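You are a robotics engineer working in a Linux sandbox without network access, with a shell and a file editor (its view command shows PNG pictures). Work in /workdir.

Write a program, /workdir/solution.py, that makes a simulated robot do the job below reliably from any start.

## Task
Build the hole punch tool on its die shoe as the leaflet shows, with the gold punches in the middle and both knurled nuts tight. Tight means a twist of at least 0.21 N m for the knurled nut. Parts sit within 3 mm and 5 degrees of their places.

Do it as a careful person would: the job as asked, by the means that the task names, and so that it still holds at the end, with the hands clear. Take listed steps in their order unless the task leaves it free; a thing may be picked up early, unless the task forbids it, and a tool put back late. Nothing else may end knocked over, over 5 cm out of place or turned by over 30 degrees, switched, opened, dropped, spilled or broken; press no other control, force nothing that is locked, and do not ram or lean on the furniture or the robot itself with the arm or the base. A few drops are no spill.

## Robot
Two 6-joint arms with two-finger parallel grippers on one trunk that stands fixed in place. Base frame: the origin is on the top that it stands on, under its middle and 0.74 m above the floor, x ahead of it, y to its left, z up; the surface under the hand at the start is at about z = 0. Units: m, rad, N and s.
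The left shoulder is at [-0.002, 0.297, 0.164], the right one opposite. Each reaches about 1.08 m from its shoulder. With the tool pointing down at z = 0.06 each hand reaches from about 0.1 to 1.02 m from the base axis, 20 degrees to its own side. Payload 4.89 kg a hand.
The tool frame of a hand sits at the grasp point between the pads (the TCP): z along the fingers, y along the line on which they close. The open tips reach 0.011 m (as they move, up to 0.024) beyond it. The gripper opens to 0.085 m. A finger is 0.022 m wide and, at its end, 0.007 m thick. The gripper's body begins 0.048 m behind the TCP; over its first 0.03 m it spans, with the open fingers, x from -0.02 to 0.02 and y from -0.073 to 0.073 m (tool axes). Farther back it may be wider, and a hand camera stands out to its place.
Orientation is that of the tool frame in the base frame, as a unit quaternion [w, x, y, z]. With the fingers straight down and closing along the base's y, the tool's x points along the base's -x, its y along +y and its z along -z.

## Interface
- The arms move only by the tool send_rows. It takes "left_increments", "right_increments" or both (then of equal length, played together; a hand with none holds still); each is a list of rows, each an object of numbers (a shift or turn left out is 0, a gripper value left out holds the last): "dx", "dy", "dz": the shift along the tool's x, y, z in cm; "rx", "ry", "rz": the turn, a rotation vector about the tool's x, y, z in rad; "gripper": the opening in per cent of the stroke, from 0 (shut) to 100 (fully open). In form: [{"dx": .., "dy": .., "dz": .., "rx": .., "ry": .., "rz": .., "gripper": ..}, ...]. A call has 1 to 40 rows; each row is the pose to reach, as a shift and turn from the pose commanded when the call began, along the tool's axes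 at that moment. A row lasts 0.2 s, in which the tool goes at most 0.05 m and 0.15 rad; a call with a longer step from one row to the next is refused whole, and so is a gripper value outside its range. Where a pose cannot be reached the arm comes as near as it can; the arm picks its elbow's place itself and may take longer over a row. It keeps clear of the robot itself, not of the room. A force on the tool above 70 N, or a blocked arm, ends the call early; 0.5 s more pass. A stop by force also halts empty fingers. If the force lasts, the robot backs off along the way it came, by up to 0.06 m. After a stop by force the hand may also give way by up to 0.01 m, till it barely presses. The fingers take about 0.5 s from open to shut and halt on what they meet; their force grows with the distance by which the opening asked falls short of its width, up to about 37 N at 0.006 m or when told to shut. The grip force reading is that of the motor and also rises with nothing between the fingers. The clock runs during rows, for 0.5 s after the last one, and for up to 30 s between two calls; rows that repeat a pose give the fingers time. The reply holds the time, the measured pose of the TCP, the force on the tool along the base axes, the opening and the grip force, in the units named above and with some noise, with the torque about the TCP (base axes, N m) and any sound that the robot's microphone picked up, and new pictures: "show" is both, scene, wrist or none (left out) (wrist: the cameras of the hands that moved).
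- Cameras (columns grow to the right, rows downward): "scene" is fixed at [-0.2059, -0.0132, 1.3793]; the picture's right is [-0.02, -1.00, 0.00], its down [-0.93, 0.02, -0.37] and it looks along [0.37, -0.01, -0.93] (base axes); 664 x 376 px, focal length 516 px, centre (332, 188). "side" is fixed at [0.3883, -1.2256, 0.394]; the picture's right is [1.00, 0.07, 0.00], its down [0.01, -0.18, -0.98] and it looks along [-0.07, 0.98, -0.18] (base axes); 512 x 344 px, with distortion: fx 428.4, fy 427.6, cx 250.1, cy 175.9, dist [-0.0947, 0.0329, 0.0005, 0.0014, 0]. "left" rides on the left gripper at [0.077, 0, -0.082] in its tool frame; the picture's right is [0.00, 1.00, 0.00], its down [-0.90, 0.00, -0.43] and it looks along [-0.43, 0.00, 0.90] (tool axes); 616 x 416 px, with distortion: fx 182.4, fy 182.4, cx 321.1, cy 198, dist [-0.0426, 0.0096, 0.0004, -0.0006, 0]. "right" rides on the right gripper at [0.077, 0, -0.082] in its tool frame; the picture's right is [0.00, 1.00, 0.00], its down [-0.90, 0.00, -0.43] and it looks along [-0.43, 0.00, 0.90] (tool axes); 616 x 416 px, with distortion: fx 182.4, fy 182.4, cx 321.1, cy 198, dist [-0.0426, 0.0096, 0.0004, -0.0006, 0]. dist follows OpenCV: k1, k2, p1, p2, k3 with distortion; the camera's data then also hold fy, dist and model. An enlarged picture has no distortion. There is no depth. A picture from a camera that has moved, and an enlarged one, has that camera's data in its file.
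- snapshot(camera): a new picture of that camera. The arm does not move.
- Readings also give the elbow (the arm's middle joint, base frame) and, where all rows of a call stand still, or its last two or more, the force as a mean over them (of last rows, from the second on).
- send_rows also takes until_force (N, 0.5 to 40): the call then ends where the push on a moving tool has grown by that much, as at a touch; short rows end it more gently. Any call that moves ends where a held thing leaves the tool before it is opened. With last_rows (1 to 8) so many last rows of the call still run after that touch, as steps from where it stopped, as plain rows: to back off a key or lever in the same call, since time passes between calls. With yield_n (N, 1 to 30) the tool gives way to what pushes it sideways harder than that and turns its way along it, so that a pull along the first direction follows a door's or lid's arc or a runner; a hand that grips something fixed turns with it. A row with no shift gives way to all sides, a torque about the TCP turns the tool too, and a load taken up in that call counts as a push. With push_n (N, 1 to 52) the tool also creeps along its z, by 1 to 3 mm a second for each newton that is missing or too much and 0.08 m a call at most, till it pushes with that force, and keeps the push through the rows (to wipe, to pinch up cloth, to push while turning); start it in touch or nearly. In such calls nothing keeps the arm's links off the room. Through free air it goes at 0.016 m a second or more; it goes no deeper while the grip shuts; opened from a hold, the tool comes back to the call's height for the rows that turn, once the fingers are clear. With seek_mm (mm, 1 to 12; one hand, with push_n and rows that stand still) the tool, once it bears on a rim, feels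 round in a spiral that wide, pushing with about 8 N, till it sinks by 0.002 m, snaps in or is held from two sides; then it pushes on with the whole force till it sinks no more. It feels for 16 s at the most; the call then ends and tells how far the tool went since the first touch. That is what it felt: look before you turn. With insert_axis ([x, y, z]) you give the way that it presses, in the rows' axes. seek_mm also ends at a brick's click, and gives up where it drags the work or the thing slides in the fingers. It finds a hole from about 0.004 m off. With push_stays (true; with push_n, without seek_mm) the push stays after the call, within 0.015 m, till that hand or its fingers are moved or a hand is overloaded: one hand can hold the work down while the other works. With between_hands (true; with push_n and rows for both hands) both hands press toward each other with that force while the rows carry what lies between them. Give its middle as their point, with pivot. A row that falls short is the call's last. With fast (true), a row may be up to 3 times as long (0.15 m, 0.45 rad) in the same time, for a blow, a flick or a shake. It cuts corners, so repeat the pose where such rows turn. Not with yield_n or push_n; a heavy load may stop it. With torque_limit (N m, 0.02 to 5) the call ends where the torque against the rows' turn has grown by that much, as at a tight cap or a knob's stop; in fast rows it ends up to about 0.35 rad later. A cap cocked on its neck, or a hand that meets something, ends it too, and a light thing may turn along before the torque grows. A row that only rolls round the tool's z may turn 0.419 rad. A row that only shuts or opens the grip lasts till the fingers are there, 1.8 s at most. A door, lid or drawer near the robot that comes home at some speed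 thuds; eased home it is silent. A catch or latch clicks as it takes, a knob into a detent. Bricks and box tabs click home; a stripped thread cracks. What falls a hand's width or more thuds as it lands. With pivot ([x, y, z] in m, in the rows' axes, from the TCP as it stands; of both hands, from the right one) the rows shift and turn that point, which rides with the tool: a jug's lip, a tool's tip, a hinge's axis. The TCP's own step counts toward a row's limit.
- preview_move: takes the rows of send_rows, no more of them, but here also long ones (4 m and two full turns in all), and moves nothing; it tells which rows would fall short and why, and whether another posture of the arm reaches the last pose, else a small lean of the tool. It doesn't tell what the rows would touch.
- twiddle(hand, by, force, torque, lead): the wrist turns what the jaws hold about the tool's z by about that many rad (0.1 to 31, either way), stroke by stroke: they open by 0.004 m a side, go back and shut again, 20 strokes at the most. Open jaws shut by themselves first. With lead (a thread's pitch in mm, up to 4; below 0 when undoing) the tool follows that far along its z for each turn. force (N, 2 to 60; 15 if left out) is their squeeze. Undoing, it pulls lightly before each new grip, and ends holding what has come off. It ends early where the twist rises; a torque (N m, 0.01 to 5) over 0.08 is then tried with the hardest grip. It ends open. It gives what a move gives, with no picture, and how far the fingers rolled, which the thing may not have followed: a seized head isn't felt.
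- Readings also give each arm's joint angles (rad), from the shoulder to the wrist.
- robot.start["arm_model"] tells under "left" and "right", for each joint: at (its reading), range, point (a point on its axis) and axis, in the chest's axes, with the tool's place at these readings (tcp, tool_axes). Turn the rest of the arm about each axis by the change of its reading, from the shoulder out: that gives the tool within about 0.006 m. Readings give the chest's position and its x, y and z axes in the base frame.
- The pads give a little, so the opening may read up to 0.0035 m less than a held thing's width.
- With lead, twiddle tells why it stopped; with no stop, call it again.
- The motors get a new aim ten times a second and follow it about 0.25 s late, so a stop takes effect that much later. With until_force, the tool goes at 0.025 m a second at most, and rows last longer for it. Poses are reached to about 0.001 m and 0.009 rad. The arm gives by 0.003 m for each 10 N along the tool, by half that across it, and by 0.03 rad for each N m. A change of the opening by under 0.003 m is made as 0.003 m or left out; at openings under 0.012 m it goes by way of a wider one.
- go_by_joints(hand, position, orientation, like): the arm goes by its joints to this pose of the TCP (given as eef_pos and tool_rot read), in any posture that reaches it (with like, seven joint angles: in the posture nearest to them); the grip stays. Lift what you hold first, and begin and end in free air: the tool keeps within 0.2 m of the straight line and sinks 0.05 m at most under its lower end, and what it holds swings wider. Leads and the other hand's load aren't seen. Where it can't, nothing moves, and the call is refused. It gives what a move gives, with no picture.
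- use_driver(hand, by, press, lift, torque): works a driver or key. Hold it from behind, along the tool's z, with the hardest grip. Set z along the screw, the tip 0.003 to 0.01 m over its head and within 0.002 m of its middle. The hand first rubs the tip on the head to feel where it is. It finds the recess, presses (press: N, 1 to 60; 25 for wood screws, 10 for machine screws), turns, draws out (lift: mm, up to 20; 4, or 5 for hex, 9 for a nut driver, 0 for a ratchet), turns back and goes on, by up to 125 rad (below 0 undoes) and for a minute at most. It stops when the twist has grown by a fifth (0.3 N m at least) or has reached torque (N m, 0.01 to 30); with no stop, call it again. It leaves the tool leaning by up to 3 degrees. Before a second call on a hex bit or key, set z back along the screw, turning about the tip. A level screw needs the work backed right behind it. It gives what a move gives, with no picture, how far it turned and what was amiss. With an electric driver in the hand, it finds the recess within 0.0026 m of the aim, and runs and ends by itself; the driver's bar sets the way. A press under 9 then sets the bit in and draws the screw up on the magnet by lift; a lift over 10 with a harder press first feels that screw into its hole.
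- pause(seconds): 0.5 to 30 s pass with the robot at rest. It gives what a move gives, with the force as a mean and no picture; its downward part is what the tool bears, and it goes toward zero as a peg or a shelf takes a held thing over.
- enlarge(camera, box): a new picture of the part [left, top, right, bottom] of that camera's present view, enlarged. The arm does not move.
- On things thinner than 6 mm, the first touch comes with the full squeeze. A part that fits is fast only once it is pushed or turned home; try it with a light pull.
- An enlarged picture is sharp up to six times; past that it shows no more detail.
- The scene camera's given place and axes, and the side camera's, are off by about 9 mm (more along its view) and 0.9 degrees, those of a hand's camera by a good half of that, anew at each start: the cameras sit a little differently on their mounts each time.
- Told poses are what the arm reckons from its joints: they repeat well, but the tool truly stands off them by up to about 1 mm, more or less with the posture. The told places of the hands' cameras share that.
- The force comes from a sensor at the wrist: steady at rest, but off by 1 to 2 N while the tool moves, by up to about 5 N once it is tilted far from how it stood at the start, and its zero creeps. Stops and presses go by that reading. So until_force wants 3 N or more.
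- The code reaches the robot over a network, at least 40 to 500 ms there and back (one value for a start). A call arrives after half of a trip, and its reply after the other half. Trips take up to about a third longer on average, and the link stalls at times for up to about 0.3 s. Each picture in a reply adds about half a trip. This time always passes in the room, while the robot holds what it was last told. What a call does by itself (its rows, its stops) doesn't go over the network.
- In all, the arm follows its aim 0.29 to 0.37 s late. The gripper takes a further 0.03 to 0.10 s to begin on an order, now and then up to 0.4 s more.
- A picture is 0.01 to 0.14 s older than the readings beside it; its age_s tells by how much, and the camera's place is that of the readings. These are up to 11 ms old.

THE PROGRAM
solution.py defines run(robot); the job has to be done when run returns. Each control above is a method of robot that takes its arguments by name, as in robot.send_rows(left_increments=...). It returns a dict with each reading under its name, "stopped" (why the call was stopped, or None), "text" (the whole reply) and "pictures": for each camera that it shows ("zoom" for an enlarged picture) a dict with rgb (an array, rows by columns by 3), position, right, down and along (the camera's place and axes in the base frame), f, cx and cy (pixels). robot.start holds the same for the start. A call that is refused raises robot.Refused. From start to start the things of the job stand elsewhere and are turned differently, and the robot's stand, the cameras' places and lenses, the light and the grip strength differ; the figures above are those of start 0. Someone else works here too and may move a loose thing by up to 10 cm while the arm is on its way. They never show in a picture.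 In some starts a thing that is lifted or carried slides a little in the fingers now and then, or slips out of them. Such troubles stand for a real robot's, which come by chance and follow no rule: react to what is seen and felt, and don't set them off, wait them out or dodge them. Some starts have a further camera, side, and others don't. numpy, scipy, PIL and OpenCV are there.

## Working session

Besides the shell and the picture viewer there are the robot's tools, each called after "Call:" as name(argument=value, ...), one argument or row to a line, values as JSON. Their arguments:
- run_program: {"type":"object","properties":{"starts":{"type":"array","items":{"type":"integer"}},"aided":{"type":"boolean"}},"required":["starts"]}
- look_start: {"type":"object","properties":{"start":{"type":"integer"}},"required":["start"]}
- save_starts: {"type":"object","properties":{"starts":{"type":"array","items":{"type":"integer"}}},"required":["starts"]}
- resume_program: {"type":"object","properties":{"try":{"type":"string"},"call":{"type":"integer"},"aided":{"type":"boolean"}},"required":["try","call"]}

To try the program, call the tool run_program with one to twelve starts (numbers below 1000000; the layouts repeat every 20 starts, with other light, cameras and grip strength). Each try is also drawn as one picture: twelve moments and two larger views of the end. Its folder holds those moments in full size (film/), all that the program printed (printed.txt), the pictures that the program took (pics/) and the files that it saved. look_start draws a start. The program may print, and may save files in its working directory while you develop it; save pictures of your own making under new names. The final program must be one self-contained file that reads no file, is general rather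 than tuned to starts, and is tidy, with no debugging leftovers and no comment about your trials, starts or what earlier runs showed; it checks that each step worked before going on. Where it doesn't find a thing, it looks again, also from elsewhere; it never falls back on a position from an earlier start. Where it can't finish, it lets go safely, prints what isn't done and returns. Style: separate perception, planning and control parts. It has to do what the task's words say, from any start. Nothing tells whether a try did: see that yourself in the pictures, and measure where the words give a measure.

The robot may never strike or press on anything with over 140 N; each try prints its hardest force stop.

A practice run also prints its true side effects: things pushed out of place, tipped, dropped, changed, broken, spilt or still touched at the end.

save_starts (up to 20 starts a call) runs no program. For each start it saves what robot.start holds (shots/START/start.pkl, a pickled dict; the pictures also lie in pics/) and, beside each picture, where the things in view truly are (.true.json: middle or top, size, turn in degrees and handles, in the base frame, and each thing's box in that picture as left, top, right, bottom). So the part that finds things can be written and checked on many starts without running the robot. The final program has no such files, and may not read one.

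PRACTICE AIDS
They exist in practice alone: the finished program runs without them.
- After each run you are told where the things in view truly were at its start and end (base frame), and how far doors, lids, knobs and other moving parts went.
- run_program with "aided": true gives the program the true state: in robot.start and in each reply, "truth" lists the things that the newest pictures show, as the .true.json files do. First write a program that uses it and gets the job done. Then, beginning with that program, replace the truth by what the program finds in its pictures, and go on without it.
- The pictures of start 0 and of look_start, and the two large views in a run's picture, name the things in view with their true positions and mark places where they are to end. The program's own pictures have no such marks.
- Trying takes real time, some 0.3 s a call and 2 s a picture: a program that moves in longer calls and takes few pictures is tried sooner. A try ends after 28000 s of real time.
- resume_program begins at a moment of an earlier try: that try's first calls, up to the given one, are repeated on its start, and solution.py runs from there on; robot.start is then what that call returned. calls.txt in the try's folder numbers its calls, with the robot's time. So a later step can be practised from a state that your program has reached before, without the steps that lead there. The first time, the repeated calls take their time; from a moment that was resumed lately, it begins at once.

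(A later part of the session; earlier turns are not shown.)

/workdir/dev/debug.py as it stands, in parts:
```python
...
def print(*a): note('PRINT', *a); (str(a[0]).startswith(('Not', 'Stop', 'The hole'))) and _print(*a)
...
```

Call:
run_program(
  starts=[1410,1411,1412,1413,1414,1415,1416,1417,1418,1419],
)

```text
start 1410: the program ran to its end; ended at 778 s after 302 calls; force stops 0; side effects: none; picture: runs/041_start1410/film.png
truly, at the start (base frame, m): black die plate middle [0.177, 0.264, 0.006], turned -116.0 degrees; silver guide plate middle [0.307, 0.29, 0.006], turned -86.0 degrees; blue head plate middle [0.405, 0.243, 0.005], turned -83.0 degrees; thin black punch middle [0.465, -0.204, 0.024], turned -126.0 degrees; thick gold punch middle [0.422, -0.262, 0.024], turned -126.0 degrees; thick gold punch middle [0.486, -0.175, 0.024], turned -126.0 degrees; thin black punch middle [0.444, -0.233, 0.024], turned -126.0 degrees; red die spring middle [0.227, -0.072, 0.023], turned -72.0 degrees; red die spring middle [0.249, -0.14, 0.023], turned -72.0 degrees; knurled nut middle [0.176, -0.088, 0.017], turned -72.0 degrees; knurled nut middle [0.198, -0.157, 0.017], turned -72.0 degrees; leaflet middle [0.594, 0.109, 0.133], turned -99.0 degrees; punch block middle [0.454, -0.219, 0.015], turned -126.0 degrees
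truly, at the end (base frame, m): black die plate middle [0.33, 0.02, 0.026], turned -90.0 degrees; silver guide plate middle [0.33, 0.02, 0.056], turned -90.0 degrees; blue head plate middle [0.33, 0.02, 0.082], turned -90.0 degrees; thin black punch middle [0.33, 0.048, 0.056], turned -127.0 degrees; thick gold punch middle [0.331, 0.011, 0.056], turned -127.0 degrees; thick gold punch middle [0.331, 0.03, 0.056], turned -127.0 degrees; thin black punch middle [0.33, -0.008, 0.056], turned -127.0 degrees; red die spring middle [0.331, -0.042, 0.035], turned -66.0 degrees; red die spring middle [0.33, 0.082, 0.035], turned -68.0 degrees; knurled nut middle [0.33, -0.042, 0.095], turned -95.0 degrees; knurled nut middle [0.33, 0.082, 0.095], turned -93.0 degrees; punch block middle [0.454, -0.219, 0.015], turned -126.0 degrees; parts board middle [0.214, -0.114, 0.011], turned -72.0 degrees; leaflet middle [0.594, 0.109, 0.133], turned -99.0 degrees
The hole punch tool is built and both nuts are tight.

start 1411: the program ran to its end; ended at 815 s after 292 calls; force stops 0; side effects: none; picture: runs/041_start1411/film.png
truly, at the start (base frame, m): black die plate middle [0.26, 0.205, 0.006], turned -75.0 degrees; silver guide plate middle [0.348, 0.247, 0.006], turned -95.0 degrees; blue head plate middle [0.431, 0.225, 0.005], turned -91.0 degrees; thin black punch middle [0.365, -0.173, 0.024], turned -65.0 degrees; thick gold punch middle [0.395, -0.239, 0.024], turned -65.0 degrees; thick gold punch middle [0.35, -0.141, 0.024], turned -65.0 degrees; thin black punch middle [0.38, -0.206, 0.024], turned -65.0 degrees; red die spring middle [0.241, -0.096, 0.023], turned -70.0 degrees; red die spring middle [0.266, -0.163, 0.023], turned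 -70.0 degrees; knurled nut middle [0.191, -0.115, 0.017], turned -70.0 degrees; knurled nut middle [0.216, -0.182, 0.017], turned -70.0 degrees; leaflet middle [0.582, 0.065, 0.133], turned -85.0 degrees; punch block middle [0.373, -0.19, 0.015], turned -65.0 degrees
truly, at the end (base frame, m): black die plate middle [0.33, 0.02, 0.026], turned -90.0 degrees; silver guide plate middle [0.33, 0.02, 0.056], turned -90.0 degrees; blue head plate middle [0.331, 0.02, 0.082], turned -90.0 degrees; thin black punch middle [0.33, 0.048, 0.056], turned -66.0 degrees; thick gold punch middle [0.33, 0.03, 0.056], turned -73.0 degrees; thick gold punch middle [0.33, 0.011, 0.056], turned -66.0 degrees; thin black punch middle [0.33, -0.009, 0.056], turned -76.0 degrees; red die spring middle [0.33, -0.041, 0.035], turned -68.0 degrees; red die spring middle [0.331, 0.082, 0.035], turned -69.0 degrees; knurled nut middle [0.33, 0.082, 0.095], turned -87.0 degrees; knurled nut middle [0.33, -0.042, 0.095], turned -41.0 degrees; punch block middle [0.373, -0.19, 0.015], turned -65.0 degrees; parts board middle [0.23, -0.138, 0.011], turned -69.0 degrees; leaflet middle [0.582, 0.065, 0.133], turned -85.0 degrees
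The right nut: it slipped out of the fingers
The hole punch tool is built and both nuts are tight.

start 1412: the program ran to its end; ended at 768 s after 274 calls; force stops 0; side effects: none; picture: runs/041_start1412/film.png
truly, at the start (base frame, m): black die plate middle [0.234, 0.162, 0.006], turned -68.0 degrees; silver guide plate middle [0.336, 0.245, 0.006], turned -78.0 degrees; blue head plate middle [0.435, 0.257, 0.005], turned -78.0 degrees; thin black punch middle [0.401, -0.106, 0.024], turned -117.0 degrees; thick gold punch middle [0.369, -0.17, 0.024], turned -117.0 degrees; thick gold punch middle [0.417, -0.074, 0.024], turned -117.0 degrees; thin black punch middle [0.385, -0.138, 0.024], turned -117.0 degrees; red die spring middle [0.249, -0.156, 0.023], turned -110.0 degrees; red die spring middle [0.224, -0.223, 0.023], turned -110.0 degrees; knurled nut middle [0.199, -0.137, 0.017], turned -110.0 degrees; knurled nut middle [0.174, -0.205, 0.017], turned -110.0 degrees; leaflet middle [0.607, -0.073, 0.133], turned -85.0 degrees; punch block middle [0.393, -0.122, 0.015], turned -117.0 degrees
truly, at the end (base frame, m): black die plate middle [0.33, 0.02, 0.026], turned -90.0 degrees; silver guide plate middle [0.33, 0.02, 0.056], turned -90.0 degrees; blue head plate middle [0.33, 0.02, 0.082], turned -90.0 degrees; thin black punch middle [0.33, -0.008, 0.056], turned -117.0 degrees; thick gold punch middle [0.33, 0.01, 0.056], turned -116.0 degrees; thick gold punch middle [0.33, 0.03, 0.056], turned -116.0 degrees; thin black punch middle [0.33, 0.048, 0.056], turned -116.0 degrees; red die spring middle [0.33, 0.081, 0.035], turned -111.0 degrees; red die spring middle [0.33, -0.042, 0.035], turned -111.0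 degrees; knurled nut middle [0.33, 0.082, 0.095], turned -126.0 degrees; knurled nut middle [0.33, -0.042, 0.095], turned -122.0 degrees; punch block middle [0.392, -0.122, 0.015], turned -117.0 degrees; parts board middle [0.212, -0.18, 0.011], turned -110.0 degrees; leaflet middle [0.607, -0.073, 0.133], turned -85.0 degrees
The head plate: it is not where it was
The hole punch tool is built and both nuts are tight.

start 1413: the program ran to its end; ended at 830 s after 290 calls; force stops 0; side effects: none; picture: runs/041_start1413/film.png
truly, at the start (base frame, m): black die plate middle [0.151, 0.194, 0.006], turned -90.0 degrees; silver guide plate middle [0.317, 0.23, 0.006], turned -106.0 degrees; blue head plate middle [0.435, 0.251, 0.005], turned -95.0 degrees; thin black punch middle [0.316, -0.204, 0.024], turned -71.0 degrees; thick gold punch middle [0.339, -0.272, 0.024], turned -71.0 degrees; thick gold punch middle [0.304, -0.17, 0.024], turned -71.0 degrees; thin black punch middle [0.327, -0.238, 0.024], turned -71.0 degrees; red die spring middle [0.212, -0.091, 0.023], turned -118.0 degrees; red die spring middle [0.178, -0.155, 0.023], turned -118.0 degrees; knurled nut middle [0.164, -0.066, 0.017], turned -118.0 degrees; knurled nut middle [0.131, -0.13, 0.017], turned -118.0 degrees; leaflet middle [0.624, -0.059, 0.133], turned -81.0 degrees; punch block middle [0.322, -0.221, 0.015], turned -71.0 degrees
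truly, at the end (base frame, m): black die plate middle [0.33, 0.02, 0.026], turned -90.0 degrees; silver guide plate middle [0.33, 0.02, 0.056], turned -90.0 degrees; blue head plate middle [0.33, 0.02, 0.082], turned -90.0 degrees; thin black punch middle [0.33, -0.008, 0.056], turned -74.0 degrees; thick gold punch middle [0.331, 0.03, 0.056], turned -72.0 degrees; thick gold punch middle [0.33, 0.01, 0.056], turned -73.0 degrees; thin black punch middle [0.33, 0.048, 0.056], turned -71.0 degrees; red die spring middle [0.33, -0.042, 0.035], turned -113.0 degrees; red die spring middle [0.33, 0.082, 0.035], turned -113.0 degrees; knurled nut middle [0.33, -0.042, 0.095], turned -140.0 degrees; knurled nut middle [0.33, 0.082, 0.095], turned -136.0 degrees; punch block middle [0.322, -0.221, 0.015], turned -71.0 degrees; parts board middle [0.172, -0.111, 0.011], turned -118.0 degrees; leaflet middle [0.624, -0.059, 0.133], turned -81.0 degrees
The hole punch tool is built and both nuts are tight.

start 1414: the program ran to its end; ended at 758 s after 294 calls; force stops 0; side effects: none; picture: runs/041_start1414/film.png
truly, at the start (base frame, m): black die plate middle [0.203, 0.184, 0.006], turned -77.0 degrees; silver guide plate middle [0.303, 0.234, 0.006], turned -72.0 degrees; blue head plate middle [0.396, 0.297, 0.005], turned -88.0 degrees; thin black punch middle [0.377, -0.244, 0.024], turned -79.0 degrees; thick gold punch middle [0.391, -0.315, 0.024], turned -79.0 degrees; thick gold punch middle [0.37, -0.209, 0.024], turned -79.0 degrees; thin black punch middle [0.384, -0.279, 0.024], turned -79.0 degrees; red die spring middle [0.277, -0.182, 0.023], turned -122.0 degrees; red die spring middle [0.239, -0.242, 0.023], turned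 -122.0 degrees; knurled nut middle [0.232, -0.153, 0.017], turned -122.0 degrees; knurled nut middle [0.193, -0.213, 0.017], turned -122.0 degrees; leaflet middle [0.56, 0.019, 0.133], turned -87.0 degrees; punch block middle [0.38, -0.262, 0.015], turned -79.0 degrees
truly, at the end (base frame, m): black die plate middle [0.33, 0.02, 0.026], turned -90.0 degrees; silver guide plate middle [0.33, 0.02, 0.056], turned -90.0 degrees; blue head plate middle [0.33, 0.019, 0.082], turned -90.0 degrees; thin black punch middle [0.33, 0.048, 0.056], turned -79.0 degrees; thick gold punch middle [0.33, 0.01, 0.056], turned -78.0 degrees; thick gold punch middle [0.33, 0.029, 0.056], turned -79.0 degrees; thin black punch middle [0.33, -0.009, 0.056], turned -78.0 degrees; red die spring middle [0.329, 0.082, 0.035], turned -121.0 degrees; red die spring middle [0.33, -0.042, 0.035], turned -120.0 degrees; knurled nut middle [0.33, -0.042, 0.095], turned -143.0 degrees; knurled nut middle [0.33, 0.082, 0.095], turned -144.0 degrees; punch block middle [0.38, -0.262, 0.015], turned -79.0 degrees; parts board middle [0.236, -0.198, 0.011], turned -122.0 degrees; leaflet middle [0.56, 0.019, 0.133], turned -87.0 degrees
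The guide plate: the fingers met something
The hole punch tool is built and both nuts are tight.

start 1415: the program ran to its end; ended at 850 s after 315 calls; force stops 0; side effects: none; picture: runs/041_start1415/film.png
truly, at the start (base frame, m): black die plate middle [0.246, 0.131, 0.006], turned -118.0 degrees; silver guide plate middle [0.32, 0.281, 0.006], turned -111.0 degrees; blue head plate middle [0.419, 0.196, 0.005], turned -92.0 degrees; thin black punch middle [0.385, -0.154, 0.024], turned -66.0 degrees; thick gold punch middle [0.415, -0.22, 0.024], turned -66.0 degrees; thick gold punch middle [0.371, -0.121, 0.024], turned -66.0 degrees; thin black punch middle [0.4, -0.187, 0.024], turned -66.0 degrees; red die spring middle [0.271, -0.194, 0.023], turned -75.0 degrees; red die spring middle [0.289, -0.263, 0.023], turned -75.0 degrees; knurled nut middle [0.218, -0.207, 0.017], turned -75.0 degrees; knurled nut middle [0.237, -0.277, 0.017], turned -75.0 degrees; leaflet middle [0.586, -0.046, 0.133], turned -98.0 degrees; punch block middle [0.393, -0.17, 0.015], turned -66.0 degrees
truly, at the end (base frame, m): black die plate middle [0.33, 0.02, 0.026], turned -90.0 degrees; silver guide plate middle [0.33, 0.02, 0.056], turned -90.0 degrees; blue head plate middle [0.33, 0.02, 0.082], turned -90.0 degrees; thin black punch middle [0.33, 0.048, 0.056], turned -66.0 degrees; thick gold punch middle [0.33, 0.03, 0.056], turned -66.0 degrees; thick gold punch middle [0.33, 0.011, 0.056], turned -72.0 degrees; thin black punch middle [0.33, -0.009, 0.056], turned -66.0 degrees; red die spring middle [0.329, 0.083, 0.035], turned -66.0 degrees; red die spring middle [0.33, -0.042, 0.035], turned -67.0 degrees; knurled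 nut middle [0.33, -0.042, 0.095], turned -96.0 degrees; knurled nut middle [0.33, 0.082, 0.095], turned -68.0 degrees; punch block middle [0.393, -0.17, 0.015], turned -66.0 degrees; parts board middle [0.254, -0.235, 0.011], turned -75.0 degrees; leaflet middle [0.586, -0.046, 0.133], turned -98.0 degrees
The hole punch tool is built and both nuts are tight.

start 1416: the program ran to its end; ended at 784 s after 319 calls; force stops 0; side effects: none; picture: runs/041_start1416/film.png
truly, at the start (base frame, m): black die plate middle [0.15, 0.176, 0.006], turned -76.0 degrees; silver guide plate middle [0.338, 0.289, 0.006], turned -82.0 degrees; blue head plate middle [0.514, 0.24, 0.005], turned -102.0 degrees; thin black punch middle [0.348, -0.197, 0.024], turned -115.0 degrees; thick gold punch middle [0.318, -0.263, 0.024], turned -115.0 degrees; thick gold punch middle [0.363, -0.165, 0.024], turned -115.0 degrees; thin black punch middle [0.333, -0.23, 0.024], turned -115.0 degrees; red die spring middle [0.231, -0.17, 0.023], turned -111.0 degrees; red die spring middle [0.205, -0.237, 0.023], turned -111.0 degrees; knurled nut middle [0.18, -0.15, 0.017], turned -111.0 degrees; knurled nut middle [0.155, -0.218, 0.017], turned -111.0 degrees; leaflet middle [0.613, -0.091, 0.133], turned -76.0 degrees; punch block middle [0.341, -0.214, 0.015], turned -115.0 degrees
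truly, at the end (base frame, m): black die plate middle [0.33, 0.02, 0.026], turned -90.0 degrees; silver guide plate middle [0.33, 0.02, 0.056], turned -90.0 degrees; blue head plate middle [0.33, 0.02, 0.082], turned -90.0 degrees; thin black punch middle [0.331, 0.049, 0.056], turned -114.0 degrees; thick gold punch middle [0.33, 0.011, 0.056], turned -115.0 degrees; thick gold punch middle [0.33, 0.03, 0.056], turned -115.0 degrees; thin black punch middle [0.33, -0.008, 0.056], turned -115.0 degrees; red die spring middle [0.329, 0.083, 0.035], turned -112.0 degrees; red die spring middle [0.33, -0.041, 0.035], turned -112.0 degrees; knurled nut middle [0.33, -0.042, 0.095], turned -127.0 degrees; knurled nut middle [0.33, 0.082, 0.095], turned -116.0 degrees; punch block middle [0.341, -0.214, 0.015], turned -115.0 degrees; parts board middle [0.193, -0.194, 0.011], turned -111.0 degrees; leaflet middle [0.613, -0.091, 0.133], turned -76.0 degrees
The head plate: it is not where it was
The hole punch tool is built and both nuts are tight.

start 1417: the program ran to its end; ended at 774 s after 292 calls; force stops 0; side effects: none; picture: runs/041_start1417/film.png
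truly, at the start (base frame, m): black die plate middle [0.204, 0.232, 0.006], turned -115.0 degrees; silver guide plate middle [0.292, 0.288, 0.006], turned -93.0 degrees; blue head plate middle [0.442, 0.231, 0.005], turned -90.0 degrees; thin black punch middle [0.434, -0.192, 0.024], turned -105.0 degrees; thick gold punch middle [0.415, -0.262, 0.024], turned -105.0 degrees; thick gold punch middle [0.443, -0.157, 0.024], turned -105.0 degrees; thin black punch middle [0.425, -0.227, 0.024], turned -105.0 degrees; red die spring middle [0.269, -0.185, 0.023], turned -81.0 degrees; red die spring middle [0.28, -0.256, 0.023], turned -81.0 degrees; knurled nut middle [0.215, -0.194, 0.017], turned -81.0 degrees; knurled nut middle [0.226, -0.265, 0.017], turned -81.0 degrees; leaflet middle [0.594, 0.0, 0.133], turned -88.0 degrees; punch block middle [0.429, -0.209, 0.015], turned -105.0 degrees
truly, at the end (base frame, m): black die plate middle [0.33, 0.02, 0.026], turned -90.0 degrees; silver guide plate middle [0.33, 0.02, 0.056], turned -90.0 degrees; blue head plate middle [0.33, 0.02, 0.082], turned -90.0 degrees; thin black punch middle [0.33, 0.049, 0.056], turned -105.0 degrees; thick gold punch middle [0.33, 0.01, 0.056], turned -105.0 degrees; thick gold punch middle [0.33, 0.029, 0.056], turned -105.0 degrees; thin black punch middle [0.33, -0.009, 0.056], turned -105.0 degrees; red die spring middle [0.331, 0.082, 0.035], turned -80.0 degrees; red die spring middle [0.331, -0.042, 0.035], turned -67.0 degrees; knurled nut middle [0.33, -0.042, 0.095], turned -101.0 degrees; knurled nut middle [0.33, 0.082, 0.095], turned -74.0 degrees; punch block middle [0.429, -0.209, 0.015], turned -105.0 degrees; parts board middle [0.248, -0.225, 0.011],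 turned -81.0 degrees; leaflet middle [0.594, 0.0, 0.133], turned -88.0 degrees
The hole punch tool is built and both nuts are tight.

start 1418: the program ran to its end; ended at 763 s after 275 calls; force stops 0; side effects: none; picture: runs/041_start1418/film.png
truly, at the start (base frame, m): black die plate middle [0.25, 0.293, 0.006], turned -94.0 degrees; silver guide plate middle [0.201, 0.126, 0.006], turned -112.0 degrees; blue head plate middle [0.345, 0.22, 0.005], turned -101.0 degrees; thin black punch middle [0.431, -0.199, 0.024], turned -103.0 degrees; thick gold punch middle [0.414, -0.269, 0.024], turned -103.0 degrees; thick gold punch middle [0.439, -0.164, 0.024], turned -103.0 degrees; thin black punch middle [0.423, -0.234, 0.024], turned -103.0 degrees; red die spring middle [0.315, -0.158, 0.023], turned -99.0 degrees; red die spring middle [0.304, -0.229, 0.023], turned -99.0 degrees; knurled nut middle [0.261, -0.15, 0.017], turned -99.0 degrees; knurled nut middle [0.251, -0.221, 0.017], turned -99.0 degrees; leaflet middle [0.626, 0.055, 0.133], turned -79.0 degrees; punch block middle [0.427, -0.217, 0.015], turned -103.0 degrees
truly, at the end (base frame, m): black die plate middle [0.33, 0.02, 0.026], turned -90.0 degrees; silver guide plate middle [0.33, 0.02, 0.056], turned -90.0 degrees; blue head plate middle [0.33, 0.02, 0.082], turned -90.0 degrees; thin black punch middle [0.33, 0.048, 0.056], turned -103.0 degrees; thick gold punch middle [0.33, 0.029, 0.056], turned -103.0 degrees; thick gold punch middle [0.33, 0.01, 0.056], turned -105.0 degrees; thin black punch middle [0.33, -0.009, 0.056], turned -103.0 degrees; red die spring middle [0.33, -0.042, 0.035], turned -111.0 degrees; red die spring middle [0.33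, 0.082, 0.035], turned -99.0 degrees; knurled nut middle [0.33, 0.082, 0.095], turned -126.0 degrees; knurled nut middle [0.33, -0.042, 0.095], turned -122.0 degrees; punch block middle [0.427, -0.217, 0.015], turned -103.0 degrees; parts board middle [0.283, -0.19, 0.011], turned -99.0 degrees; leaflet middle [0.626, 0.055, 0.133], turned -79.0 degrees
The right spring: it slipped out of the fingers
The hole punch tool is built and both nuts are tight.

start 1419: the program ran to its end; ended at 802 s after 295 calls; force stops 0; side effects: none; picture: runs/041_start1419/film.png
truly, at the start (base frame, m): black die plate middle [0.181, 0.159, 0.006], turned -59.0 degrees; silver guide plate middle [0.304, 0.303, 0.006], turned -116.0 degrees; blue head plate middle [0.452, 0.144, 0.005], turned -117.0 degrees; thin black punch middle [0.47, -0.215, 0.024], turned -89.0 degrees; thick gold punch middle [0.471, -0.287, 0.024], turned -89.0 degrees; thick gold punch middle [0.47, -0.179, 0.024], turned -89.0 degrees; thin black punch middle [0.471, -0.251, 0.024], turned -89.0 degrees; red die spring middle [0.32, -0.18, 0.023], turned -119.0 degrees; red die spring middle [0.285, -0.243, 0.023], turned -119.0 degrees; knurled nut middle [0.273, -0.154, 0.017], turned -119.0 degrees; knurled nut middle [0.237, -0.216, 0.017], turned -119.0 degrees; leaflet middle [0.625, 0.102, 0.133], turned -89.0 degrees; punch block middle [0.47, -0.233, 0.015], turned -89.0 degrees
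truly, at the end (base frame, m): black die plate middle [0.33, 0.02, 0.026], turned -90.0 degrees; silver guide plate middle [0.33, 0.019, 0.056], turned -90.0 degrees; blue head plate middle [0.33, 0.02, 0.082], turned -90.0 degrees; thin black punch middle [0.329, 0.048, 0.056], turned -89.0 degrees; thick gold punch middle [0.33, 0.01, 0.056], turned -89.0 degrees; thick gold punch middle [0.33, 0.029, 0.056], turned -89.0 degrees; thin black punch middle [0.33, -0.009, 0.056], turned -89.0 degrees; red die spring middle [0.329, 0.081, 0.035], turned -113.0 degrees; red die spring middle [0.33, -0.043, 0.035], turned -111.0 degrees; knurled nut middle [0.33, 0.082, 0.095], turned -139.0 degrees; knurled nut middle [0.33, -0.042, 0.095], turned -137.0 degrees; parts board middle [0.28, -0.199, 0.011], turned -119.0 degrees; punch block middle [0.47, -0.233, 0.015], turned -89.0 degrees; leaflet middle [0.625, 0.102, 0.133], turned -89.0 degrees
The right nut: it did not come tight
The hole punch tool is built and both nuts are tight.
```

View /workdir/runs/041_start1419/film.png

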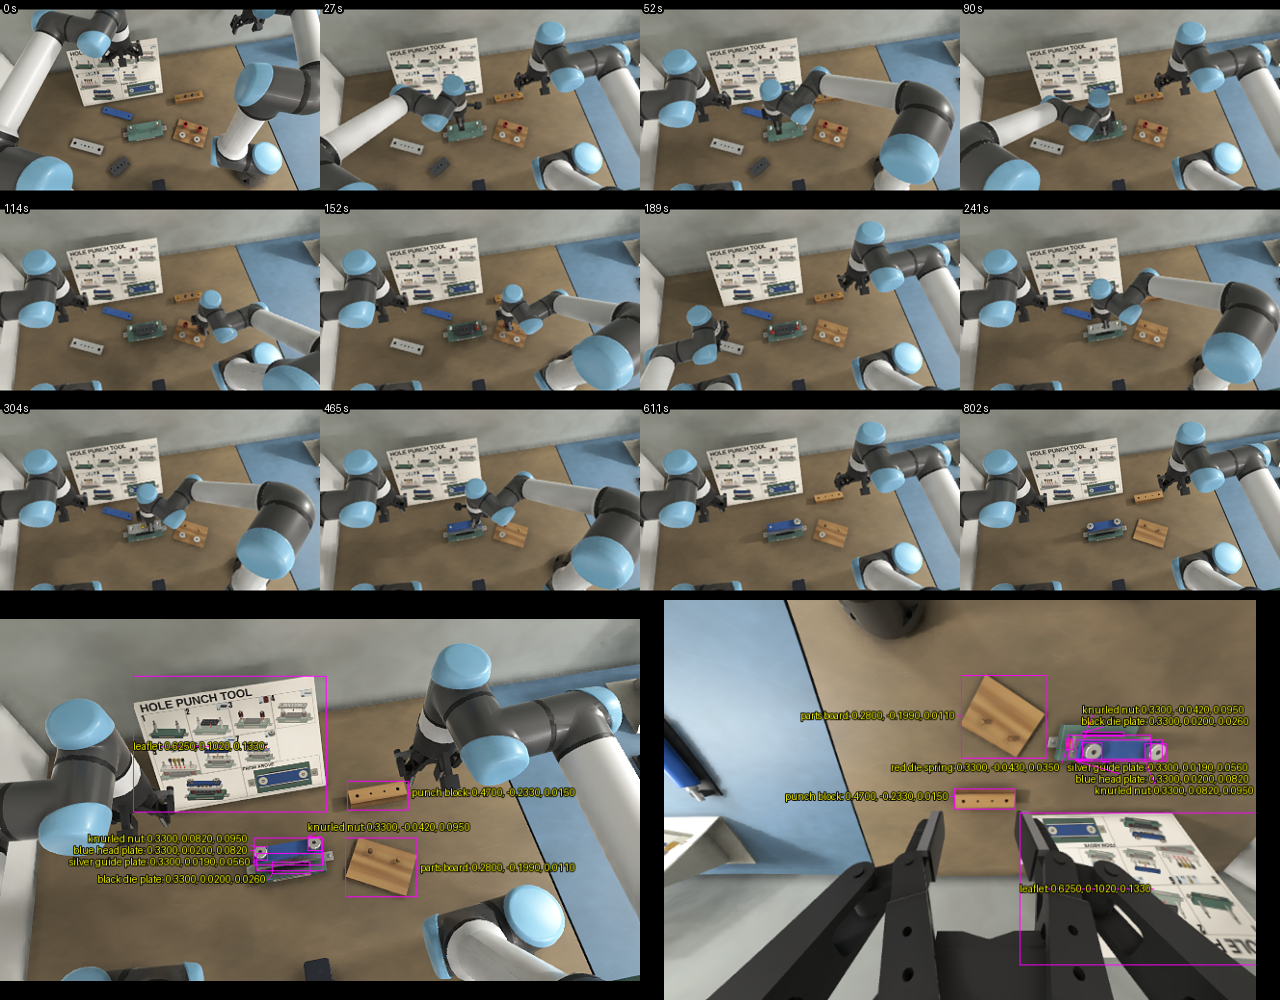

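```bash
cd /workdir; md5sum solution.py /tmp/final_039.py; cat runs/039_start14*/printed.txt runs/041_start14*/printed.txt | sort | uniq -c; grep -n "#" solution.py | grep -v "# ===" | cut -c1-130
```

```text
5a662458dac28815c2884cc577affd45  solution.py
5a662458dac28815c2884cc577affd45  /tmp/final_039.py
      1 The guide plate: the fingers met something
      2 The head plate: it is not where it was
     20 The hole punch tool is built and both nuts are tight.
      2 The left nut: it slipped out of the fingers
      1 The right nut: it did not come tight
      1 The right nut: it slipped out of the fingers
      1 The right spring: it slipped out of the fingers
19:# Geometry and the shapes of the things
242:# What each holder carries, with the height of those parts' feet.
248:# The robot's trunk, the table, and the walls behind its far edge and its left edge.
318:# Perception
804:# Planning
1137:# Control
1143:# Where an arm looks from, with y toward its own side and the yaw in degrees toward the other arm: the tool's
1144:# x, y, z and yaw for the table, and the camera's y, z and yaw over the shoe.
1148:# The torque asked in each round of twisting; a weak grip slips on the nut before it reaches the higher ones.
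1350:    # ---- getting about
1375:    # ---- finding things
1480:    # ---- handling a part
1635:    # ---- the job
```

```bash
cd /workdir && md5sum solution.py /tmp/final_039.py && python -c "import ast;ast.parse(open('solution.py').read());print('parses')" && wc -l solution.py && echo '--- file access / aids / trial remarks:' && grep -nE "open\(|pickle|imread|imwrite|np\.load|np\.save|truth|start [0-9]|trial|debug|earlier run" solution.py; echo '--- imports:'; grep -nE "^(import|from) " solution.py; ls -d runs/*start14[01]* | wc -l
```

```text
5a662458dac28815c2884cc577affd45  solution.py
5a662458dac28815c2884cc577affd45  /tmp/final_039.py
parses
1738 solution.py
--- file access / aids / trial remarks:
516:    def misses(trial):
517:        return np.concatenate([e.misses(pose) / e.blur for e, pose in zip(edges, seen_from(trial)) if e])
--- imports:
8:import itertools
9:from collections import Counter
10:from contextlib import suppress
11:from dataclasses import dataclass, field
12:from functools import cached_property, partial
14:import cv2
15:import numpy as np
16:from scipy.spatial.transform import Rotation
21
```

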